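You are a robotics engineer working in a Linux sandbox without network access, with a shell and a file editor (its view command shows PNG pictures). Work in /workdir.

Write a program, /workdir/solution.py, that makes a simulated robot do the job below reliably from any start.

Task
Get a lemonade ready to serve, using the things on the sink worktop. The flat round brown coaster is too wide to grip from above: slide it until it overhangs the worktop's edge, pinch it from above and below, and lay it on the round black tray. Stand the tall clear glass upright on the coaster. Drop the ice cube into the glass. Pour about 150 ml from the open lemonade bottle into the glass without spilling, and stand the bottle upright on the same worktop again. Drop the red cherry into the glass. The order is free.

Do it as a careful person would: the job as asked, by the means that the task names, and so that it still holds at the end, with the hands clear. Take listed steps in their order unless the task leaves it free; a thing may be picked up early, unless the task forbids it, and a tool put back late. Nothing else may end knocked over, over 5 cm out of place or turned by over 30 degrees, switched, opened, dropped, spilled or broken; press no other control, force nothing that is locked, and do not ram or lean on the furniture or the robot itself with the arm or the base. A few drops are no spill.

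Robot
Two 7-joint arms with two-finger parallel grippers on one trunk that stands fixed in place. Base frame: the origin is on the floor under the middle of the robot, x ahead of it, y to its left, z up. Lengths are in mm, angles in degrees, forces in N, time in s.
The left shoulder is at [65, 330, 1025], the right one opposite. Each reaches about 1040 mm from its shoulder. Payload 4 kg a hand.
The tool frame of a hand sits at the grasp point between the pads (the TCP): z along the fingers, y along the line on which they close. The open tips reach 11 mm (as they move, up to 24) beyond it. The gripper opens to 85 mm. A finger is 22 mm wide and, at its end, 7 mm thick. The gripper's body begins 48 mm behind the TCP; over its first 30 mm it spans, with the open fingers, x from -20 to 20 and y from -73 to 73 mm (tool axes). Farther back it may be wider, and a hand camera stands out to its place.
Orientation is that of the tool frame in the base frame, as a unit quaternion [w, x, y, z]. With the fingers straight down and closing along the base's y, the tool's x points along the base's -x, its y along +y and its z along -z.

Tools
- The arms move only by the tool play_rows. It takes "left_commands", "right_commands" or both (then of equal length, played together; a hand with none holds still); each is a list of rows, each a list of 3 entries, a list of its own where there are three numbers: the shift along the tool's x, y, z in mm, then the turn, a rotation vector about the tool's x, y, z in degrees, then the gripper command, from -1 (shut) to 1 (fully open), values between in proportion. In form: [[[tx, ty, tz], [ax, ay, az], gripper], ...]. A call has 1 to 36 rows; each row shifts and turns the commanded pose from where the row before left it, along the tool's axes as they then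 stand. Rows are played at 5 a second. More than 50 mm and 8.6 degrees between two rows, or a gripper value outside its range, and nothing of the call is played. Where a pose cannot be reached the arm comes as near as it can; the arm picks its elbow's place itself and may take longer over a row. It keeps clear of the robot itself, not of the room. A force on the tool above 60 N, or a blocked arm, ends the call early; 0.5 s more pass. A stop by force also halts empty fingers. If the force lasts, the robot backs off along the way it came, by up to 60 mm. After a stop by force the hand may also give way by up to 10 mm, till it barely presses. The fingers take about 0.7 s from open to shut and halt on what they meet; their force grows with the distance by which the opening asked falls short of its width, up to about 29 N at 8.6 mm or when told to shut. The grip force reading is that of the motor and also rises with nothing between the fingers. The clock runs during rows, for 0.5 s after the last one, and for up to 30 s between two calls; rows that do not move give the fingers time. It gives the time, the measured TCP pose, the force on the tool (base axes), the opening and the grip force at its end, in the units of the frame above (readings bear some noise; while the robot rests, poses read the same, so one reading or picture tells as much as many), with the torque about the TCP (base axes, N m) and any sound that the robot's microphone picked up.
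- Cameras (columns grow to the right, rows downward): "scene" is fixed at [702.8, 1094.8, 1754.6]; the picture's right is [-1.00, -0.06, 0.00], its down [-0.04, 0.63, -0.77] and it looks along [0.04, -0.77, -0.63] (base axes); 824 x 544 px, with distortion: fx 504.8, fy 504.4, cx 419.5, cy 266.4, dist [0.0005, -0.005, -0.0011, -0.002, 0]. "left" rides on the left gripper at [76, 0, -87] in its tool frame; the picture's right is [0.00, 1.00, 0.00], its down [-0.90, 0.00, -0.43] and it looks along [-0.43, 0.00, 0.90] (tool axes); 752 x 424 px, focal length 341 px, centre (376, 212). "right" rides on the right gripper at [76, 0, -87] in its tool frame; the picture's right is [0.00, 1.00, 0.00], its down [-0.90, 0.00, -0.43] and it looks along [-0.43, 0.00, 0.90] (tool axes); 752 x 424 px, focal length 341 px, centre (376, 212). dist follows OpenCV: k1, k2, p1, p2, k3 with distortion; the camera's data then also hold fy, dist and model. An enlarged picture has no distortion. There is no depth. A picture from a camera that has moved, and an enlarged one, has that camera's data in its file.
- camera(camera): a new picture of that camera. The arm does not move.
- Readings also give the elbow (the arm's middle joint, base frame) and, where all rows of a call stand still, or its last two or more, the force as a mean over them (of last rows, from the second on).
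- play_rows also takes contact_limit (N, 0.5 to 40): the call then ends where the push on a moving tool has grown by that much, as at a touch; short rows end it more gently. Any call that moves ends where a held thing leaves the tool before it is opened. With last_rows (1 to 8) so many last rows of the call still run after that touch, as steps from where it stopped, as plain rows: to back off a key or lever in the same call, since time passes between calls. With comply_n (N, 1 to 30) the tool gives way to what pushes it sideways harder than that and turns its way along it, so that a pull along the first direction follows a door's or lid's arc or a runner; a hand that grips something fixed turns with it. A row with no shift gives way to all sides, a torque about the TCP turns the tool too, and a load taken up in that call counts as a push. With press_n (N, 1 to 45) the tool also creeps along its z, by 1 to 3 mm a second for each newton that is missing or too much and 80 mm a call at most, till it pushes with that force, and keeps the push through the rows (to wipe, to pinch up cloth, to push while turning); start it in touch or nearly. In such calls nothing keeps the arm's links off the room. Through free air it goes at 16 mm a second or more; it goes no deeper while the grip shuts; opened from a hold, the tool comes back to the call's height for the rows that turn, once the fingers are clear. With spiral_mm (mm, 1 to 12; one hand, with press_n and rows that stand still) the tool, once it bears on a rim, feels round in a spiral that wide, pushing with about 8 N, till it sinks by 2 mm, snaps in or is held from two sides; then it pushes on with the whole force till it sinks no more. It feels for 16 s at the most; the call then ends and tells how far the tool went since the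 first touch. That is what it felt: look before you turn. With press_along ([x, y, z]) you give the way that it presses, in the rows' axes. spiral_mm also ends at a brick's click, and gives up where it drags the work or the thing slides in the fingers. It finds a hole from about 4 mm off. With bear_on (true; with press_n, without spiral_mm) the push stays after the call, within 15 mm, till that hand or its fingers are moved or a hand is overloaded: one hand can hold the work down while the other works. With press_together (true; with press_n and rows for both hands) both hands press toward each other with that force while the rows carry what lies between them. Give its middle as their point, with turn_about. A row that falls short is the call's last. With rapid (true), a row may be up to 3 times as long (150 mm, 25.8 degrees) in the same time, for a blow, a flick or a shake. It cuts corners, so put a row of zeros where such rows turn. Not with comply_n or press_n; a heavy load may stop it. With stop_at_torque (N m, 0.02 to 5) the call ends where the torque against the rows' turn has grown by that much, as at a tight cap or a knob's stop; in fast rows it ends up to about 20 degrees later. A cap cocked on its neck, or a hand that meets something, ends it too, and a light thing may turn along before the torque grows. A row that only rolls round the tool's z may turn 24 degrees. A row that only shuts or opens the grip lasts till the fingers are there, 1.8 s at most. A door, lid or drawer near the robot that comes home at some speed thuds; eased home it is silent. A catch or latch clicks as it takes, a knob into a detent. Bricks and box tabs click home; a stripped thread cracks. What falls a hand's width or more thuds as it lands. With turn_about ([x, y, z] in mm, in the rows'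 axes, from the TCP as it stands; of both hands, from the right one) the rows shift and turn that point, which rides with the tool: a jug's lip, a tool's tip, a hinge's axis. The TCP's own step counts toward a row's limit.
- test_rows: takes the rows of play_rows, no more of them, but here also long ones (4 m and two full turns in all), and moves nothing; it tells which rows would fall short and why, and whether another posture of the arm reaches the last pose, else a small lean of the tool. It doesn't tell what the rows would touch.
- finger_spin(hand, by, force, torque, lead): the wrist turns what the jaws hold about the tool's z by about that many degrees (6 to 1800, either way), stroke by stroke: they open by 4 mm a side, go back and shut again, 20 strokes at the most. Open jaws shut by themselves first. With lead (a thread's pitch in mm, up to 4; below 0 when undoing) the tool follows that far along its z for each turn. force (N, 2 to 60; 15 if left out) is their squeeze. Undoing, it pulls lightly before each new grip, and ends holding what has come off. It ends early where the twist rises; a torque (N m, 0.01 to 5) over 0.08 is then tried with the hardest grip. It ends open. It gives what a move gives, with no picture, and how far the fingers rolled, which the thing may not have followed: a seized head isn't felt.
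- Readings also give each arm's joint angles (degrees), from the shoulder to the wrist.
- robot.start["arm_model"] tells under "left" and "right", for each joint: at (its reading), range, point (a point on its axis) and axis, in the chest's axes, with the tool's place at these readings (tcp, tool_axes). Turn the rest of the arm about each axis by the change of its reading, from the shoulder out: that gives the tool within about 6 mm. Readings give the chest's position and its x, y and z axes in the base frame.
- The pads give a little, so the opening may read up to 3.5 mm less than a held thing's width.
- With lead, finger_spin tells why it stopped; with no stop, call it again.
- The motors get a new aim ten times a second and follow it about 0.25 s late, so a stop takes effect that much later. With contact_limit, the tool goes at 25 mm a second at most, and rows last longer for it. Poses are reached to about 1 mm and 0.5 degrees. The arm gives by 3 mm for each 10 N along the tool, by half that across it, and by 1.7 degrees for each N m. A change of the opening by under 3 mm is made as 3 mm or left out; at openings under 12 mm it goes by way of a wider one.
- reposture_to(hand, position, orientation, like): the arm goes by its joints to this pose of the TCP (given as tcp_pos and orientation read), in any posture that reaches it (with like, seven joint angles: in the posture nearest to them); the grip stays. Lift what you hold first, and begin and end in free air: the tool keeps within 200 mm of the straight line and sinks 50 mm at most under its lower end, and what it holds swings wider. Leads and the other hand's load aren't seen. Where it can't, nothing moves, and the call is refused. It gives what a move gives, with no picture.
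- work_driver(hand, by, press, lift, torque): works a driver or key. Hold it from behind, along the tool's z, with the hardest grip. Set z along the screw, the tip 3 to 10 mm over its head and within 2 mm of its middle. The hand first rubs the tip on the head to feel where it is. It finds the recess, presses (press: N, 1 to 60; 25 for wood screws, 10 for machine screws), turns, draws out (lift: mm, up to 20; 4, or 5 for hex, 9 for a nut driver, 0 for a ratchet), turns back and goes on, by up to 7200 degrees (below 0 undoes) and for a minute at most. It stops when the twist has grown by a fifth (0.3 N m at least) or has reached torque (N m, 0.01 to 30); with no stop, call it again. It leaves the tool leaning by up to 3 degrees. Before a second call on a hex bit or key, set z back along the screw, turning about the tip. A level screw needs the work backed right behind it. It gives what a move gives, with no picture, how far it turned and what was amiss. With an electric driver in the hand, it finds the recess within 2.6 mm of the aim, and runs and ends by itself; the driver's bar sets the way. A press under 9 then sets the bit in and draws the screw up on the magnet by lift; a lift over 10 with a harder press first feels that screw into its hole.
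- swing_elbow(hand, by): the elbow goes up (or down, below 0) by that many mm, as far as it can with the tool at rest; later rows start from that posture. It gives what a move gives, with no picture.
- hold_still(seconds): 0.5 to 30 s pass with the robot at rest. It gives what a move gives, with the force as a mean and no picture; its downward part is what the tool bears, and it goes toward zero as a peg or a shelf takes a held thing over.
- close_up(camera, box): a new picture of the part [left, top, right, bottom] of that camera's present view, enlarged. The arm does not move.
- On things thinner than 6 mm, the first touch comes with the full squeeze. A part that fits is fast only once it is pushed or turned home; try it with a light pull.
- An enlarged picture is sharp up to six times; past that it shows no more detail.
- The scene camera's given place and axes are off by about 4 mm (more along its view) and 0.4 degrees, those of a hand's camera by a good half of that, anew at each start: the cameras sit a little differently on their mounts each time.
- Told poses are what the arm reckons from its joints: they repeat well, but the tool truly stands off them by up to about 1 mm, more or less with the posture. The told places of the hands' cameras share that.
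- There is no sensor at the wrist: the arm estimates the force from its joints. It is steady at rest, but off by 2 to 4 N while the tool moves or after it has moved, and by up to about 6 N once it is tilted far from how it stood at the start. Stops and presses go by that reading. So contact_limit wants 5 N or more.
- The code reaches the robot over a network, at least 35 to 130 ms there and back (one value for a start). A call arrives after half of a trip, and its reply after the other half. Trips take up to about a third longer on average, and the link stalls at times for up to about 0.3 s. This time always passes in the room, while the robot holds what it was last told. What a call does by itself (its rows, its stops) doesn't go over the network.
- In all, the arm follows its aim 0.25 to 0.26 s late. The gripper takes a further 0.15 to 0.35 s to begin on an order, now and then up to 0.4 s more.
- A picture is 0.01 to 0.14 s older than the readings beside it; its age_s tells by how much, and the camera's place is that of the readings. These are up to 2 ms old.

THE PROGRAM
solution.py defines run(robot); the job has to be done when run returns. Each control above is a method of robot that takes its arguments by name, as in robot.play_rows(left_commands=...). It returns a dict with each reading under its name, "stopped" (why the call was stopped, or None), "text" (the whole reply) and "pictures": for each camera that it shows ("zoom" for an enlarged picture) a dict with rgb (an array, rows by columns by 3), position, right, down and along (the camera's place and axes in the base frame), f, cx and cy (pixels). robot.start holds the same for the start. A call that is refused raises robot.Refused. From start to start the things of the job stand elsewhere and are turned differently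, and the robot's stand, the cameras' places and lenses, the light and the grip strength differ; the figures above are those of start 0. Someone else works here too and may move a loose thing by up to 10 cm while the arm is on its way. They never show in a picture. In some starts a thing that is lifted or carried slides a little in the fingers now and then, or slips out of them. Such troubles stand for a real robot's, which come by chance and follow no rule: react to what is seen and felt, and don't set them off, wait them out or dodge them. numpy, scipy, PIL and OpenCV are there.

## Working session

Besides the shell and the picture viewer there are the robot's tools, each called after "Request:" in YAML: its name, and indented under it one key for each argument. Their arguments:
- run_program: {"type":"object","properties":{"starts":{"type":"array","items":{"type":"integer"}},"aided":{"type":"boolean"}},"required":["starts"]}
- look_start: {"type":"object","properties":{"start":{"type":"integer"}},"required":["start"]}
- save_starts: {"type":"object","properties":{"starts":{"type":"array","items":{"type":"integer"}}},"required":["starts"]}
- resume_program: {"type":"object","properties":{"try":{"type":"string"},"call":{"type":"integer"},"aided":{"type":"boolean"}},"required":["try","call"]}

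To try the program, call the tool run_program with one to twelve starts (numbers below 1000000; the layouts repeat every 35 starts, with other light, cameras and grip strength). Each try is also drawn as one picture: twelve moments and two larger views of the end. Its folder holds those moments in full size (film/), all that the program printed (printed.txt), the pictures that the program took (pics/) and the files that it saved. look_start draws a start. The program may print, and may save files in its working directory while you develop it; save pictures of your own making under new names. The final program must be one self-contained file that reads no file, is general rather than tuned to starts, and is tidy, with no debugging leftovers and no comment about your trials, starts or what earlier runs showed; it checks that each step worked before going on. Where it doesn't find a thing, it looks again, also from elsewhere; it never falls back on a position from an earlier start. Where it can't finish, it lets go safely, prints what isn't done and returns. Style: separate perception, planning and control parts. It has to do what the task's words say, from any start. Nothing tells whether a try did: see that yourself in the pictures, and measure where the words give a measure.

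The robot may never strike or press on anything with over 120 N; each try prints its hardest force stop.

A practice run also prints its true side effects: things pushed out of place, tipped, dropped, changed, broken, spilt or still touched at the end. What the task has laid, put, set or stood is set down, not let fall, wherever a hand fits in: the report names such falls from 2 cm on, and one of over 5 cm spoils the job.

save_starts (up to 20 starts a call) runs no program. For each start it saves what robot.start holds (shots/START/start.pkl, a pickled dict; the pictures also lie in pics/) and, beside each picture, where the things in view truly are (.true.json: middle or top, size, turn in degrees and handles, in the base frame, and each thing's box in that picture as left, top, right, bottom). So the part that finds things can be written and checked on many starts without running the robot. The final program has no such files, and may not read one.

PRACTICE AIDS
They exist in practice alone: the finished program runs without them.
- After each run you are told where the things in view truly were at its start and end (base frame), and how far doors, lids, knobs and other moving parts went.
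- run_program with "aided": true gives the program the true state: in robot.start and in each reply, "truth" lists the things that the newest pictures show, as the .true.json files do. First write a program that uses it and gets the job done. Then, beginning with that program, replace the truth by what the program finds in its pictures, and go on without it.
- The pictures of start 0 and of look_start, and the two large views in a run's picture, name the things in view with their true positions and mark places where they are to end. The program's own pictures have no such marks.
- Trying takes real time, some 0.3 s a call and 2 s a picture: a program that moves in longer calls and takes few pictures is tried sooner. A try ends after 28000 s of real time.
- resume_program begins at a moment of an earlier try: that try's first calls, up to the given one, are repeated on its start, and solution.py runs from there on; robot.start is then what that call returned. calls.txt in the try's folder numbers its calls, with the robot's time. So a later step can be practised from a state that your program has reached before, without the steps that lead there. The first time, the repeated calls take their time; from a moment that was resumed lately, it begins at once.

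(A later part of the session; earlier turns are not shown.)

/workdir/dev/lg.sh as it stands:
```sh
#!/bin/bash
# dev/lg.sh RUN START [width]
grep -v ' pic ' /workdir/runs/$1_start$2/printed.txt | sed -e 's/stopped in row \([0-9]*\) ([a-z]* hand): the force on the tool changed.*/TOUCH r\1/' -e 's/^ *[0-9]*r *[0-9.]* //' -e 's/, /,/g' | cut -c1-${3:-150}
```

Request:
run_program:
  starts: [0,2,3,5,8,10,12,13,15,26,27,32]
  aided: true

```text
start 0: the simulator could not run this start; take another

start 2: the program ran to its end; ended at 428 s after 226 calls; force stops 0; side effects: none; picture: runs/010_start2/film.png
truly, at the start (base frame, mm): coaster middle [724.0, -350.0, 913.0], turned 75.0 degrees; round tray middle [820.0, 50.0, 922.0], turned 180.0 degrees; tall glass middle [865.0, -358.0, 985.0], turned 49.0 degrees; ice cube middle [612.0, 431.0, 922.0], turned -161.0 degrees; lemonade bottle middle [921.0, 491.0, 1026.0], turned -136.0 degrees; right sink unit worktop top [888.0, 90.0, 910.0], turned -90.0 degrees; cocktail cherry middle [660.0, -130.0, 919.0], turned 180.0 degrees
truly, at the end (base frame, mm): coaster middle [823.0, 53.0, 917.0], turned 74.0 degrees; round tray middle [820.0, 50.0, 922.0], turned 180.0 degrees; tall glass middle [822.0, 54.0, 995.0], turned 78.0 degrees; ice cube middle [612.0, 431.0, 922.0], turned -161.0 degrees; lemonade bottle middle [919.0, 491.0, 1026.0], turned -135.0 degrees; right sink unit worktop top [888.0, 90.0, 910.0], turned -90.0 degrees
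truly, parts that move: spray bottle trigger turns from 0 (shut) to 20 (open) degrees: -0 at the start, -0 to -0 on the way, -0 at the end; sink unit cupboard door turns from 0 (shut) to 94 (open) degrees: 0 at the start, 0 to 0 on the way, 0 at the end
 way was found to take the ice.
 2177r 24.8  375.6 l play 32 [289, 657, 1271] F [-2, 0, 0] w 85.2 0.0 q [-29, -1, 26, 69, 1, 92, 0]  
 2187r  8.8  380.6 r play 14 [510, -181, 1013] F [-1, 0, -1] w 56.4 0.1 q [1, 4, -18, 124, 8, 12, -7]  
 2190r  1.5        pic 78 camera right approach:cherry
 2192r  1.9        pic 79 close_up right approach:cherry
      look 78 approach:cherry 0.79 0.08 err [-2, -1, 0]
 2198r  5.9  384.4 r play  3 [549, -167, 958] F [-3, 1, -1] w 56.4 0.1 q [17, 15, -1, 124, 20, 2, -20]  
 2200r  1.7        pic 80 camera right approach:cherry
 2202r  2.1        pic 81 close_up right approach:cherry
      look 80 approach:cherry 0.78 0.05 err [-1, -1, 0]
 2206r  4.1  387.4 r play  4 [628, -142, 973] F [-2, 1, 0] w 56.4 0.0 q [12, 23, -8, 108, 18, 10, -17]  
 2215r  8.9  392.2 r play 18 [655, -132, 938] F [-2, 1, 0] w 56.4 0.0 q [15, 29, -4, 105, 19, 6, -18]  
 2219r  3.6  393.8 r play  1 [655, -132, 938] F [-2, 1, 0] w 19.6 3.8 q [15, 29, -4, 105, 19, 6, -18]  
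 2234r 13.1  397.9 r play 14 [752, 17, 1126] F [-3, 0, 0] w 19.6 2.7 q [18, 34, -17, 67, 19, 31, -12]  
 2237r  3.4        pic 82 camera right drop:glass
 2241r  3.5        pic 83 close_up right drop:glass
      look 82 drop:glass 0.65 0.34 err [-3, -1, 0]
 2250r  8.6  401.5 r play  6 [811, 50, 1110] F [-3, -1, -1] w 19.6 3.3 q [20, 45, -16, 50, 19, 37, -10]  
      truth: cherry [818.0, 54.0, 1094.0] -> [826.0, 69.0, 949.0] tilt 82
 2258r  7.9  403.1 r play  1 [811, 50, 1110] F [-2, 0, -1] w 37.6 0.1 q [20, 45, -16, 50, 19, 37, -10]  
      truth: cherry [826.0, 69.0, 949.0] -> [829.0, 68.0, 943.0] tilt 100
 2267r  9.1  405.2 r play  3 [752, 18, 1124] F [-2, 0, -1] w 37.6 0.1 q [18, 34, -16, 67, 19, 31, -12]  
 2271r  3.5        pic 84 camera right drop:glass
 2274r  3.2        pic 85 close_up right drop:glass
      look 84 drop:glass 0.66 0.37 err [-3, -1, 0]
      novelty 9.1
 2289r 11.6  412.2 r play 19 [289, -658, 1269] F [0, 0, 0] w 85.2 0.0 q [-20, -1, 35, 70, 0, 91, 0]  
 2320r 31.2  421.2 l repo  0 [600, 54, 1270] F [3, 1, -1] w 85.2 0.1 q [56, 9, 8, 102, -87, -46, 72]  
 2327r  7.1  423.2 l play  6 [601, 55, 1039] F [1, 1, -3] w 85.2 0.0 q [54, 32, 7, 122, -56, -60, 19]  
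 2340r 10.8  427.4 r hold  0 [290, -657, 1269] F [0, -1, 1] w 85.2 0.1 q [-19, -1, 35, 70, 1, 91, 0]  
 2342r  2.2        pic 86 camera left side_look:glass
 2345r  2.7        pic 87 close_up left side_look:glass
      look 86 side_look:glass 0.64 0.52 err [4, -1, 0]
UNDONE ['drop the ice into the glass']

start 3: the simulator could not run this start; take another

start 5: the simulator could not run this start; take another

start 8: the simulator could not run this start; take another

start 10: the program ran to its end; ended at 470 s after 282 calls; force stops 0; side effects: none; picture: runs/010_start10/film.png
truly, at the start (base frame, mm): coaster middle [632.0, -512.0, 913.0], turned -177.0 degrees; round tray middle [720.0, 0.0, 922.0], turned 180.0 degrees; tall glass middle [734.0, -484.0, 985.0], turned 169.0 degrees; ice cube middle [731.0, 302.0, 922.0], turned -84.0 degrees; lemonade bottle middle [857.0, 482.0, 1026.0], turned -35.0 degrees; right sink unit worktop top [788.0, 41.0, 910.0], turned -90.0 degrees; cocktail cherry middle [560.0, -180.0, 919.0], turned -180.0 degrees
truly, at the end (base frame, mm): coaster middle [715.0, -8.0, 917.0], turned -172.0 degrees; round tray middle [707.0, -11.0, 922.0], turned 180.0 degrees; tall glass middle [709.0, -8.0, 995.0], turned -157.0 degrees; lemonade bottle middle [853.0, 479.0, 1026.0], turned -35.0 degrees; right sink unit worktop top [788.0, 41.0, 910.0], turned -90.0 degrees; lid middle [850.0, 350.0, 918.0], turned -180.0 degrees; washing-up liquid middle [998.0, 141.0, 1022.0], turned -100.0 degrees
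truly, parts that move: spray bottle trigger turns from 0 (shut) to 20 (open) degrees: -0 at the start, -0 to -0 on the way, -0 at the end; sink unit cupboard door turns from 0 (shut) to 94 (open) degrees: 0 at the start, 0 to 0 on the way, 0 at the end; tap lever turns from 0 (shut) to 40 (open) degrees: -0 at the start, -0 to -0 on the way, -0 at the end
 neck 0.49 [ 0.  0. -3.]
      truth: ice [718.0, -11.0, 977.0] -> [718.0, -11.0, 985.0] tilt 6
 2292r 19.8  433.2 l play  1 [771, 118, 1099] F [3, 0, -6] w 57.6 18.8 q [2, 39, -10, 106, 22, -54, 82]  
 2302r 10.4        pic 102 close_up right level
      pour 102 t 433.2 angle 88.7 amount 96 True level 57.0 (0.45 0.69) 2nd 0.45 ring 57.0 neck 0.48 [ 0.  0. -2.]
      truth: ice [718.0, -11.0, 987.0] -> [718.0, -11.0, 999.0] tilt 6
 2348r 45.8  435.4 l play  4 [771, 118, 1103] F [1, 0, -6] w 57.6 19.4 q [2, 38, -10, 106, 22, -54, 84]  
 2357r  8.9        pic 103 close_up right level
      pour 103 t 435.4 angle 90.7 amount 96 False level 53.5 (0.21 0.27) 2nd 0.34 ring 52.5 neck 0.47 [ 0.  0. -2.]
 2375r 17.5        pic 104 close_up right level
      pour 104 t 435.4 angle 90.7 amount 205 True level 100.0 (0.49 0.15) 2nd 0.34 ring 99.5 neck 0.48 [ 0.  0. -2.]
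      truth: ice [718.0, -11.0, 1006.0] -> [719.0, -11.0, 1014.0] tilt 6
 2428r 53.1  439.7 l play 11 [764, 107, 1049] F [2, 0, -3] w 57.6 18.9 q [-3, 46, -19, 108, 19, -60, 64]  
 2440r 12.2  442.0 r hold  0 [507, -19, 1113] F [-1, -5, 6] w 85.3 0.0 q [38, 33, -36, 126, 118, 96, -149]  
 2450r 10.2        pic 105 close_up right level
      pour 105 t 442.0 angle 60.0 amount 219 True level 105.5 (0.52 -0.12) 2nd 0.16 ring 106.0 neck 0.54 [ 0.  0. -1.]
 2470r 19.7  448.2 l play 17 [756, 91, 1061] F [4, -1, -4] w 57.6 18.8 q [-14, 51, -42, 108, 13, -55, 25]  
 2497r 23.6  452.9 r play 16 [286, -656, 1271] F [0, 0, 2] w 85.3 0.0 q [51, -22, 68, 70, 32, 99, -26]  
 2523r 23.1  458.5 l play 17 [853, 480, 1057] F [0, 1, -4] w 57.6 19.2 q [-29, 52, -31, 95, -1, -54, 25]  
 2529r  5.4  459.6 l play  1 [852, 480, 1036] F [2, 2, -3] w 57.6 19.1 q [-30, 55, -31, 96, 0, -56, 25]  
 2545r 16.8  463.6 l play 18 [853, 480, 1010] F [0, 1, -2] w 57.6 18.9 q [-29, 58, -30, 95, 2, -59, 24] stopped in row 16 (left hand): the force on the tool changed by as much as was asked; the commanded pose now l ["stopped in row 16 (left hand): the force on the tool changed by as much as was asked; the commanded pose now lies on the row's line, as far along as
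 2552r  7.0  466.0 l play  1 [853, 480, 1009] F [1, 2, -2] w 85.3 0.0 q [-29, 58, -30, 95, 2, -59, 24]  
 2563r 10.8  469.5 l play  9 [724, 456, 1074] F [2, 1, -3] w 85.3 0.1 q [-35, 42, -34, 121, -3, -68, 23]  
 2565r  2.0        pic 106 camera left stand:bottle
 2568r  2.7        pic 107 close_up left stand:bottle
      look 106 stand:bottle 0.65 0.37 err [-1, 1, 0]
UNDONE []

start 12: the program ran to its end; ended at 642 s after 396 calls; force stops 0; side effects: none; picture: runs/010_start12/film.png
truly, at the start (base frame, mm): coaster middle [530.0, -494.0, 913.0], turned 156.0 degrees; round tray middle [720.0, -50.0, 922.0], turned 180.0 degrees; tall glass middle [810.0, -497.0, 985.0], turned 59.0 degrees; ice cube middle [600.0, 199.0, 922.0], turned 101.0 degrees; lemonade bottle middle [709.0, 437.0, 1026.0], turned 177.0 degrees; right sink unit worktop top [788.0, -10.0, 910.0], turned -90.0 degrees; cocktail cherry middle [560.0, -230.0, 919.0], turned 180.0 degrees
truly, at the end (base frame, mm): coaster middle [721.0, -48.0, 917.0], turned 147.0 degrees; round tray middle [720.0, -50.0, 922.0], turned 180.0 degrees; tall glass middle [725.0, -52.0, 995.0], turned 117.0 degrees; ice cube middle [600.0, 199.0, 922.0], turned 101.0 degrees; lemonade bottle middle [720.0, 390.0, 1026.0], turned 171.0 degrees; right sink unit worktop top [788.0, -10.0, 910.0], turned -90.0 degrees; cocktail cherry middle [683.0, -112.0, 923.0], turned 151.0 degrees; lid middle [850.0, 300.0, 918.0], turned 180.0 degrees
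truly, parts that move: spray bottle trigger turns from 0 (shut) to 20 (open) degrees: -0 at the start, -0 to -0 on the way, -0 at the end; tap spout turns from 0 (shut) to 60 (open) degrees: 0 at the start, 0 to 0 on the way, 0 at the end; tap lever turns from 0 (shut) to 40 (open) degrees: -0 at the start, -0 to -0 on the way, -0 at the end; sink unit cupboard door turns from 0 (shut) to 94 (open) degrees: 0 at the start, 0 to 0 on the way, 0 at the end
.5 35.6 q [16, 43, -8, 101, -4, -48, 68]  
 2744r 12.8  602.1 r hold  0 [523, -54, 1114] F [-2, 0, 1] w 84.7 0.1 q [60, 27, -1, 129, 117, 79, -159]  
 2748r  4.0        pic 142 close_up right level
      pour 142 t 602.1 angle 60.0 amount 154 False level 77.0 (0.15 0.17) 2nd 0.09 ring 77.0 neck 0.35 [0. 0. 1.]
 2765r 17.3  605.6 l play 10 [794, 68, 1091] F [5, 2, 1] w 58.5 36.1 q [22, 41, 2, 101, -3, -51, 85]  
 2786r 20.9  608.1 l play  8 [788, 58, 1049] F [4, 2, 0] w 58.5 36.1 q [16, 43, -7, 101, -3, -48, 67]  
 2795r  9.5  610.4 r hold  0 [523, -54, 1114] F [-2, 0, 1] w 84.7 0.1 q [60, 27, -1, 129, 117, 79, -159]  
 2799r  3.4        pic 143 close_up right level
      pour 143 t 610.4 angle 60.0 amount 154 False level 77.0 (0.15 0.17) 2nd 0.09 ring 77.0 neck 0.40 [0. 0. 1.]
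 2810r 11.4  613.7 l play  9 [795, 68, 1083] F [4, 2, 0] w 58.5 36.1 q [21, 41, 1, 101, -3, -51, 83]  
 2832r 21.9  615.9 l play  7 [788, 58, 1049] F [5, 1, 1] w 58.5 36.3 q [16, 43, -7, 101, -3, -49, 68]  
 2844r 11.9  618.2 r hold  0 [523, -54, 1114] F [-2, 0, 1] w 84.7 0.1 q [60, 27, -1, 129, 117, 79, -159]  
 2847r  3.1        pic 144 close_up right level
      pour 144 t 618.2 angle 60.0 amount 154 False level 76.5 (0.14 0.20) 2nd 0.09 ring 77.0 neck 0.45 [0. 0. 0.]
 2862r 14.5  623.0 l play 17 [780, 43, 1064] F [2, 2, 0] w 58.1 35.9 q [-8, 45, -39, 97, 3, -31, 25]  
 2879r 12.9  628.0 r play 15 [290, -657, 1271] F [-3, -2, -1] w 84.7 0.1 q [65, -33, 58, 69, 49, 110, -39]  
 2895r 14.0  632.3 l play 15 [719, 389, 1058] F [3, 1, 1] w 58.1 35.9 q [-3, 33, -18, 115, -47, -59, 32]  
 2898r  3.8  633.3 l play  1 [718, 390, 1039] F [3, 0, 0] w 58.1 35.6 q [-3, 35, -18, 116, -45, -61, 29]  
 2911r 12.8  637.1 l play 18 [719, 389, 1010] F [4, 1, 3] w 58.1 35.3 q [-3, 40, -18, 117, -42, -66, 26] stopped in row 15 (left hand): the force on the tool changed by as much as was asked; the commanded pose now l ["stopped in row 15 (left hand): the force on the tool changed by as much as was asked; the commanded pose now lies on the row's line, as far along as
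 2916r  5.0  639.0 l play  1 [719, 389, 1010] F [4, 1, 3] w 85.1 0.2 q [-3, 40, -18, 117, -42, -66, 26]  
 2923r  6.7  641.6 l play  9 [604, 336, 1103] F [3, 1, 3] w 85.1 0.1 q [4, 18, -24, 129, -62, -65, 35]  
 2925r  2.1        pic 145 camera left stand:bottle
 2928r  2.9        pic 146 close_up left stand:bottle
      look 145 stand:bottle 0.69 0.25 err [0, -1, 0]
UNDONE ['drop the ice into the glass', 'drop the cherry into the glass']

start 13: the simulator could not run this start; take another

start 15: the program ran to its end; ended at 398 s after 233 calls; force stops 0; side effects: tray was pushed out of place; lemonade/cap was pushed out of place; picture: runs/010_start15/film.png
truly, at the start (base frame, mm): coaster middle [711.0, -321.0, 913.0], turned -13.0 degrees; round tray middle [720.0, 0.0, 922.0], turned 180.0 degrees; tall glass middle [841.0, -427.0, 985.0], turned -36.0 degrees; ice cube middle [594.0, 306.0, 922.0], turned 107.0 degrees; lemonade bottle middle [521.0, 373.0, 1026.0], turned -96.0 degrees; right sink unit worktop top [788.0, 40.0, 910.0], turned -90.0 degrees; cocktail cherry middle [560.0, -180.0, 919.0], turned 180.0 degrees
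truly, at the end (base frame, mm): coaster middle [901.0, 335.0, 917.0], turned -41.0 degrees; round tray middle [896.0, 332.0, 922.0], turned 141.0 degrees; tall glass middle [841.0, -427.0, 985.0], turned -32.0 degrees; ice cube middle [594.0, 306.0, 922.0], turned 107.0 degrees; lemonade bottle middle [521.0, 373.0, 1026.0], turned -96.0 degrees; right sink unit worktop top [788.0, 40.0, 910.0], turned -90.0 degrees; cocktail cherry middle [560.0, -180.0, 919.0], turned 180.0 degrees; spray bottle middle [988.0, -160.0, 1045.0], turned -120.0 degrees; spray bottle trigger middle [1006.0, -128.0, 1135.0], turned to -0.0 degrees (shut 0.0, open 20.0)
truly, parts that move: spray bottle trigger turns from 0 (shut) to 20 (open) degrees: -0 at the start, -0 to -0 on the way, -0 at the end
h: cap [915.0, 439.0, 918.0] -> [972.0, 500.0, 918.0] tilt 0
 1552r  8.3  368.1 r play  6 [746, 204, 1058] F [1, 1, -4] w 62.1 21.3 q [16, 57, -44, 78, -21, -33, 52]  ['head pan, tilt: [3.4, 45.0]']
 1554r  2.6        pic 79 camera right stand:coaster
 1558r  3.4        pic 80 close_up right stand:coaster
      look 79 stand:coaster 0.30 0.16 err [-60, -58, 0]
While trying to stand the glass on the coaster: the coaster is not in sight.
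 1576r 14.9  374.5 l play 14 [548, 276, 1163] F [1, 0, 2] w 85.1 0.1 q [-21, -9, -28, 117, 13, 15, -20]  ['head pan, tilt: [3.4, 45.0]']
 1580r  2.5        pic 81 camera left relocate:coaster
 1584r  3.2        pic 82 close_up left relocate:coaster
      look 81 relocate:coaster 0.73 0.04 err [0, 2, 0] MOVED tray [61. 54.  0.] err [1, -1, 0] MOVED coaster [60. 60.  0.] err [0, 2, 0]
 1601r 13.0  380.8 l play 14 [288, 658, 1270] F [1, -1, 0] w 85.1 0.0 q [-34, 0, 22, 69, 0, 92, 1]  ['head pan, tilt: [3.4, 45.0]']
While trying to stand the glass on the coaster: the right hand has no way to go on.
While trying to stand the glass on the coaster: the right hand has no way to go on.
While trying to stand the glass on the coaster: the right hand has no way to go on.
While trying to stand the glass on the coaster: the right hand has no way to go on.
 1631r 23.9  389.3 r play 27 [845, -425, 1059] F [1, 1, -2] w 62.1 22.1 q [-31, 48, -39, 96, -14, -41, 37]  ['head pan, tilt: [3.4, 45.0]']
 1638r  6.8  391.1 r play  1 [846, -425, 1047] F [1, 1, 6] w 62.1 21.4 q [-31, 50, -40, 96, -12, -44, 38]  ['head pan, tilt: [3.4, 45.0]']
 1644r  6.2  392.9 r play 18 [846, -426, 1047] F [1, 2, 0] w 62.1 21.4 q [-31, 50, -40, 96, -12, -44, 37] stopped in row 5 (right hand): the force on the tool changed by as much as was asked; the commanded pose now l ['head pan, tilt: [3.4, 45.0]', "stopped in row 5 (right hand): the force on the tool changed by as much as was asked; the commanded pose now lies on 
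 1649r  4.6  394.4 r play  1 [845, -425, 1046] F [2, 0, 1] w 85.1 0.1 q [-31, 50, -40, 96, -12, -43, 37]  ['head pan, tilt: [3.4, 45.0]']
 1654r  5.0  396.7 r play  7 [719, -410, 1080] F [1, 2, 1] w 85.1 0.0 q [-39, 35, -44, 119, -14, -49, 31]  ['head pan, tilt: [3.4, 45.0]']
 1656r  1.9        pic 83 camera right stand:glass
 1658r  2.5        pic 84 close_up right stand:glass
      look 83 stand:glass 0.81 0.23 err [2, 2, 0]
UNDONE ['stand the glass on the coaster', 'drop the ice into the glass', 'drop the cherry into the glass', 'pour the lemonade']

start 26: the simulator could not run this start; take another

start 27: the program ran to its end; ended at 372 s after 227 calls; force stops 0; side effects: none; picture: runs/010_start27/film.png
truly, at the start (base frame, mm): coaster middle [717.0, -257.0, 913.0], turned 175.0 degrees; round tray middle [720.0, 150.0, 922.0], turned 180.0 degrees; tall glass middle [764.0, -136.0, 985.0], turned 1.0 degrees; ice cube middle [781.0, 419.0, 922.0], turned 116.0 degrees; lemonade bottle middle [619.0, 602.0, 1026.0], turned -28.0 degrees; right sink unit worktop top [788.0, 190.0, 910.0], turned -90.0 degrees; cocktail cherry middle [560.0, -30.0, 919.0], turned 180.0 degrees
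truly, at the end (base frame, mm): coaster middle [718.0, 143.0, 917.0], turned 178.0 degrees; round tray middle [720.0, 150.0, 922.0], turned 180.0 degrees; tall glass middle [762.0, -136.0, 985.0], turned -32.0 degrees; ice cube middle [781.0, 419.0, 922.0], turned 116.0 degrees; lemonade bottle middle [619.0, 602.0, 1026.0], turned -28.0 degrees; right sink unit worktop top [788.0, 190.0, 910.0], turned -90.0 degrees; cocktail cherry middle [560.0, -30.0, 919.0], turned 180.0 degrees; spray bottle middle [988.0, -10.0, 1045.0], turned -120.0 degrees
truly, parts that move: spray bottle trigger turns from 0 (shut) to 20 (open) degrees: -0 at the start, -0 to -0 on the way, -0 at the end
2, 1058] F [-1, -1, -2] w 61.1 28.0 q [32, 32, -5, 117, -1, -49, 3]  
 1480r  2.4        pic 73 camera right stand:coaster
 1482r  2.6        pic 74 close_up right stand:coaster
      look 73 stand:coaster 0.34 0.24 err [-2, -1, 0]
While trying to stand the glass on the coaster: the coaster is not in sight.
 1493r  7.9  337.9 l play 13 [477, 142, 1100] F [-2, 1, -4] w 85.1 0.0 q [42, -2, -7, 125, 74, 41, -102]  
 1497r  2.3        pic 75 camera left relocate:coaster
 1500r  2.8        pic 76 close_up left relocate:coaster
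      look 75 relocate:coaster 0.50 0.06 err [-3, -1, 0]
 1514r 11.2  343.7 l play 13 [290, 658, 1270] F [0, -1, -3] w 85.1 0.0 q [51, -21, 70, 70, 30, 98, -24]  
 1521r  3.5  345.8 r play  1 [617, 72, 1057] F [-1, -1, -2] w 61.1 27.1 q [32, 32, -5, 117, -1, -50, 4]  
 1524r  2.4        pic 77 camera right stand:coaster
 1527r  3.1        pic 78 close_up right stand:coaster
      look 77 stand:coaster 0.36 0.11 err [-3, -1, 0]
While trying to stand the glass on the coaster: the coaster is not in sight.
 1544r 13.2  351.5 l play 13 [479, 143, 1101] F [-1, 0, -2] w 85.1 0.0 q [39, -2, -9, 125, 74, 40, -102]  
 1548r  2.6        pic 79 camera left relocate:coaster
 1551r  2.9        pic 80 close_up left relocate:coaster
      look 79 relocate:coaster 0.44 0.09 err [-2, 0, 0]
 1567r 11.8  357.1 l play 13 [290, 657, 1270] F [-1, 0, -4] w 85.1 0.1 q [51, -20, 70, 69, 30, 98, -24]  
 1579r 10.4  360.7 r play 11 [763, -138, 1057] F [-1, -2, -3] w 61.1 27.7 q [36, 38, 12, 104, -44, -45, 20]  
 1583r  3.9  361.9 r play  1 [763, -138, 1038] F [0, -2, -3] w 61.1 27.9 q [36, 40, 11, 104, -43, -47, 18]  
 1598r 14.5  366.2 r play 18 [762, -137, 1011] F [0, -2, 0] w 61.1 27.3 q [35, 43, 10, 105, -41, -50, 14] stopped in row 14 (right hand): the force on the tool changed by as much as was asked; the commanded pose now  ["stopped in row 14 (right hand): the force on the tool changed by as much as was asked; the commanded pose now lies on the row's line, as far along a
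 1602r  4.5  367.7 r play  1 [762, -137, 1011] F [1, -2, 0] w 85.1 0.1 q [35, 43, 10, 105, -41, -50, 14]  
 1609r  7.1  370.7 r play  7 [635, -126, 1044] F [1, -2, 0] w 85.1 0.1 q [46, 32, 9, 123, -50, -59, 16]  
 1611r  2.0        pic 81 camera right stand:glass
 1614r  2.8        pic 82 close_up right stand:glass
      look 81 stand:glass 0.77 0.30 err [3, -1, 0]
UNDONE ['stand the glass on the coaster', 'drop the ice into the glass', 'drop the cherry into the glass', 'pour the lemonade']

start 32: the simulator could not run this start; take another
```

```bash
cd /workdir; ls runs; ls runs/010_start0 2>/dev/null; cat > dev/ev.sh <<'E'
#!/bin/bash
# dev/ev.sh RUN START : events only
grep -v -E '^ +[0-9]+r ' /workdir/runs/$1_start$2/printed.txt | sed -e 's/^ *//' | cut -c1-${3:-170}
E
chmod +x dev/ev.sh; dev/ev.sh 010 15 420 | head -60
```

```text
003_start0
004_start0
005_start0
006_start0
007_start0
008_start0
009_start1
009_start17
009_start4
009_start6
010_start0
010_start10
010_start12
010_start13
010_start15
010_start2
010_start26
010_start27
010_start3
010_start32
010_start5
010_start8
pics
printed.txt
solution.py
cherry opening (16.5, 13, 23)
survey tray  [1, 6, 0]; bottle 0.68 0.25 [0, 1, 0]; coaster 0.56 0.46 [4, 5, 0]; cherry 0.76 0.19 [1, 4, 0]; cap 0.73 0.18 [847.0, 352.0, 910.0]; glass 0.56 0.34 [6, 5, 0]; ice 0.47 0.37 [-1, 0, 0]; top [479.   6. 910.] 0.1 -553.0 655.0 clutter [] eyes [[-1.0, 1.0, -2.3], [-0.7, 1.3, 1.8]]
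look 19 approach:coaster 0.74 0.03 err [2, 3, 0]
look 21 approach:coaster 0.72 0.06 err [0, 2, 0]
truth: coaster [711.0, -321.0, 913.0] -> [693.0, -378.0, 913.0] tilt 0
truth: coaster [693.0, -378.0, 913.0] -> [653.0, -404.0, 913.0] tilt 0
look 23 draw_coaster_to_edge:coaster 0.14 0.06 err [-158, 85, 0]
While trying to lay the coaster on the tray: the coaster is not in sight.
look 25 relocate:coaster 0.11 0.09 err [-158, 85, 0]
look 27 relocate:coaster 0.11 0.10 err [-158, 85, 0]
look 29 relocate:coaster 0.14 0.07 err [-158, 85, 0]
look 47 approach:coaster 0.71 0.06 err [1, 2, 0]
look 49 approach:coaster 0.68 0.02 err [2, 2, 0]
truth: coaster [653.0, -404.0, 913.0] -> [496.0, -403.0, 913.0] tilt 0
look 51 draw_coaster_to_edge:coaster 0.74 0.00 err [1, 2, 0]
look 53 approach:coaster 0.52 0.06 err [4, 0, 0]
look 55 lay_coaster:tray 0.72 0.13 err [0, 1, 0]
truth: coaster [729.0, 11.0, 953.0] -> [726.0, 9.0, 946.0] tilt 38
truth: coaster [726.0, 9.0, 946.0] -> [722.0, 7.0, 917.0] tilt 0
look 57 lay_coaster:coaster 0.38 0.05 err [-2, -6, 0]
While trying to lay the coaster on the tray: the coaster is not in sight.
look 59 relocate:coaster 0.64 0.00 err [-1, 2, 0]
look 61 approach:glass 0.78 0.24 err [4, 1, 0]
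look 63 approach:glass 0.82 0.21 err [2, 1, 0]
truth: coaster [722.0, 7.0, 917.0] -> [731.0, 128.0, 917.0] tilt 0
truth: tray [720.0, 0.0, 922.0] -> [726.0, 123.0, 922.0] tilt 0
look 65 stand:coaster 0.20 0.11 err [0, 7, 0] MOVED tray [ 10. 126.   0.] err [4, 4, 0] MOVED coaster [ 10. 126.   0.] err [0, 7, 0]
While trying to stand the glass on the coaster: the coaster is not in sight.
look 67 relocate:coaster 0.62 0.03 err [-1, 1, 0]
truth: coaster [731.0, 129.0, 917.0] -> [779.0, 212.0, 917.0] tilt 0
truth: tray [727.0, 123.0, 922.0] -> [774.0, 207.0, 922.0] tilt 0
truth: cap [850.0, 350.0, 918.0] -> [864.0, 369.0, 918.0] tilt 0
look 69 stand:coaster 0.27 0.06 err [-2, 6, 0] MOVED tray [47. 88.  0.] err [3, 8, 0] MOVED coaster [47. 88.  0.] err [-2, 6, 0]
While trying to stand the glass on the coaster: the coaster is not in sight.
look 71 relocate:coaster 0.68 0.01 err [0, 0, 0]
truth: coaster [779.0, 212.0, 917.0] -> [840.0, 276.0, 917.0] tilt 0
truth: tray [774.0, 207.0, 922.0] -> [834.0, 273.0, 922.0] tilt 0
truth: cap [864.0, 369.0, 918.0] -> [915.0, 439.0, 918.0] tilt 0
look 73 stand:coaster 0.23 0.07 err [-61, -64, 0]
While trying to stand the glass on the coaster: the coaster is not in sight.
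look 75 relocate:coaster 0.54 0.04 err [-61, -64, 0]
look 77 relocate:coaster 0.71 0.12 err [1, 1, 0] MOVED tray [59. 62.  0.] err [2, 4, 0] MOVED coaster [62. 65.  0.] err [1, 1, 0]
truth: coaster [840.0, 276.0, 917.0] -> [901.0, 335.0, 917.0] tilt 0
truth: tray [834.0, 273.0, 922.0] -> [896.0, 332.0, 922.0] tilt 0
truth: cap [915.0, 439.0, 918.0] -> [972.0, 500.0, 918.0] tilt 0
look 79 stand:coaster 0.30 0.16 err [-60, -58, 0]
While trying to stand the glass on the coaster: the coaster is not in sight.
look 81 relocate:coaster 0.73 0.04 err [0, 2, 0] MOVED tray [61. 54.  0.] err [1, -1, 0] MOVED coaster [60. 60.  0.] err [0, 2, 0]
While trying to stand the glass on the coaster: the right hand has no way to go on.
While trying to stand the glass on the coaster: the right hand has no way to go on.
While trying to stand the glass on the coaster: the right hand has no way to go on.
While trying to stand the glass on the coaster: the right hand has no way to go on.
look 83 stand:glass 0.81 0.23 err [2, 2, 0]
UNDONE ['stand the glass on the coaster', 'drop the ice into the glass', 'drop the cherry into the glass', 'pour the lemonade']
```

```bash
cd /workdir; for s in 0 3 5 8 13 26 32; do echo "== $s: $(wc -l < runs/010_start$s/printed.txt) lines, $(ls runs/010_start$s/pics | wc -l) files"; tail -2 runs/010_start$s/printed.txt | cut -c1-160; done; dev/lg.sh 010 15 140 | sed -n '12,34p'; dev/lg.sh 010 15 140 | grep -A14 'look 63' 
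```

```text
== 0: 32 lines, 44 files
  103r  0.8        pic 17 camera right survey
  104r  1.1        pic 18 close_up right survey
== 3: 45 lines, 56 files
  204r  0.9        pic 23 camera left survey
  205r  0.9        pic 24 close_up left survey
== 5: 34 lines, 44 files
  113r  0.8        pic 17 camera right survey
  114r  0.9        pic 18 close_up right survey
== 8: 33 lines, 44 files
  110r  0.8        pic 17 camera right survey
  111r  0.9        pic 18 close_up right survey
== 13: 33 lines, 46 files
  231r  6.4   86.1 r play  7 [334, -203, 1139] F [1, 0, 0] w 85.3 0.1 q [41, -5, -37, 122, 54, 85, -119]  
  267r 19.9        pic 19 camera right survey
== 26: 39 lines, 44 files
  151r  1.2        pic 18 close_up right survey
      survey tray  [0, 3, 0]; bottle 0.61 0.17 [1, 1, 0]; coaster 0.72 0.46 [1, 2, 0]; cherry 0.84 0.24 [0, 2, 0]; cap 0.54 0.20 [919.0, -349.0, 910.0]; glass 0
== 32: 33 lines, 44 files
  116r  0.7        pic 17 camera right survey
  118r  1.8        pic 18 close_up right survey
  51.6 r play  4 [382,-379,1205] F [2,0,0] w 85.1 0.0 q [24,-39,15,123,24,41,-17]  ['head pan,tilt: [3.4,45.0]']
  55.0 r play  4 [424,-543,1206] F [2,1,-1] w 85.1 0.0 q [67,-60,56,94,27,68,30]  ['head pan,tilt: [3.4,45.0]']
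      survey tray  [1,6,0]; bottle 0.68 0.25 [0,1,0]; coaster 0.56 0.46 [4,5,0]; cherry 0.76 0.19 [1,4,0]; cap 0.73 0.18 [847.0,352.0,910.0]
  87.8 r play  2 [424,-543,1270] F [2,2,0] w 55.2 0.1 q [69,-55,54,83,24,75,29]  ['head pan,tilt: [3.4,45.0]']
  91.6 r repo  0 [492,-320,1270] F [0,2,2] w 55.2 0.2 q [5,9,4,57,0,99,-1]  ['head pan,tilt: [3.4,45.0]']
  93.4 r play  6 [652,-315,1064] F [0,0,0] w 55.2 0.0 q [2,28,0,67,0,69,-1]  ['head pan,tilt: [3.4,45.0]']
      look 19 approach:coaster 0.74 0.03 err [2,3,0]
  95.6 r play  4 [710,-316,995] F [0,1,1] w 55.2 0.0 q [2,38,1,63,0,64,-1]  ['head pan,tilt: [3.4,45.0]']
      look 21 approach:coaster 0.72 0.06 err [0,2,0]
      truth: coaster [711.0,-321.0,913.0] -> [693.0,-378.0,913.0] tilt 0
  99.0 r play 10 [780,-316,944] F [1,1,2] w 55.2 0.0 q [1,51,1,47,-1,67,0]  ['head pan,tilt: [3.4,45.0]']
 101.3 r play  9 [780,-317,932] F [0,3,3] w 55.2 0.1 q [1,51,1,49,-1,64,0] TOUCH r9
 102.3 r play  2 [779,-319,934] F [0,2,1] w 55.2 0.0 q [1,52,1,48,-1,66,0]  ['head pan,tilt: [3.4,45.0]']
      truth: coaster [693.0,-378.0,913.0] -> [653.0,-404.0,913.0] tilt 0
 107.0 r play 20 [542,-318,934] F [1,1,1] w 55.2 0.1 q [2,21,0,105,0,39,-2]  ['head pan,tilt: [3.4,45.0]']
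 109.4 r play  9 [501,-318,1044] F [1,1,0] w 55.2 0.1 q [2,9,0,99,0,57,-2]  ['head pan,tilt: [3.4,45.0]']
      look 23 draw_coaster_to_edge:coaster 0.14 0.06 err [-158,85,0]
While trying to lay the coaster on the tray: the coaster is not in sight.
 112.5 r play  7 [243,-250,1095] F [2,0,1] w 85.1 0.1 q [2,-45,-35,129,10,60,-53]  ['head pan,tilt: [3.4,45.0]']
      look 25 relocate:coaster 0.11 0.09 err [-158,85,0]
 118.3 r play  5 [328,-150,1098] F [0,0,2] w 85.1 0.0 q [70,15,-7,106,46,96,-134]  ['head pan,tilt: [3.4,45.0]']
      look 27 relocate:coaster 0.11 0.10 err [-158,85,0]
 121.1 r play  4 [394,-105,1210] F [0,0,1] w 85.1 0.0 q [66,17,-4,81,52,106,-111]  ['head pan,tilt: [3.4,45.0]']
      look 63 approach:glass 0.82 0.21 err [2,1,0]
 300.8 r play  7 [842,-425,1010] F [0,1,2] w 85.1 0.0 q [-31,53,-40,98,-10,-47,36]  ['head pan,tilt: [3.4,45.0]']
 303.0 r play  1 [842,-425,1010] F [2,0,1] w 61.6 21.8 q [-31,53,-40,98,-9,-46,36]  ['head pan,tilt: [3.4,45.0]']
      truth: coaster [722.0,7.0,917.0] -> [731.0,128.0,917.0] tilt 0
      truth: tray [720.0,0.0,922.0] -> [726.0,123.0,922.0] tilt 0
 309.2 r play 23 [612,-46,1058] F [2,0,-2] w 62.1 21.5 q [-10,40,-53,128,-14,-61,36]  ['head pan,tilt: [3.4,45.0]']
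      look 65 stand:coaster 0.20 0.11 err [0,7,0] MOVED tray [ 10. 126.   0.] err [4,4,0] MOVED coaster [ 10. 126.   0.] err [0,7,0]
While trying to stand the glass on the coaster: the coaster is not in sight.
 316.1 l play 14 [494,137,1101] F [2,2,2] w 85.1 0.0 q [12,1,-35,122,75,40,-102]  ['head pan,tilt: [3.4,45.0]']
      look 67 relocate:coaster 0.62 0.03 err [-1,1,0]
 322.5 l play 14 [289,659,1270] F [1,0,0] w 85.1 0.2 q [6,-2,60,70,2,92,-1]  ['head pan,tilt: [3.4,45.0]']
      truth: coaster [731.0,129.0,917.0] -> [779.0,212.0,917.0] tilt 0
      truth: tray [727.0,123.0,922.0] -> [774.0,207.0,922.0] tilt 0
      truth: cap [850.0,350.0,918.0] -> [864.0,369.0,918.0] tilt 0
 324.9 r play  5 [631,62,1057] F [2,0,-1] w 62.1 21.5 q [0,45,-51,115,-14,-54,41]  ['head pan,tilt: [3.4,45.0]']
```

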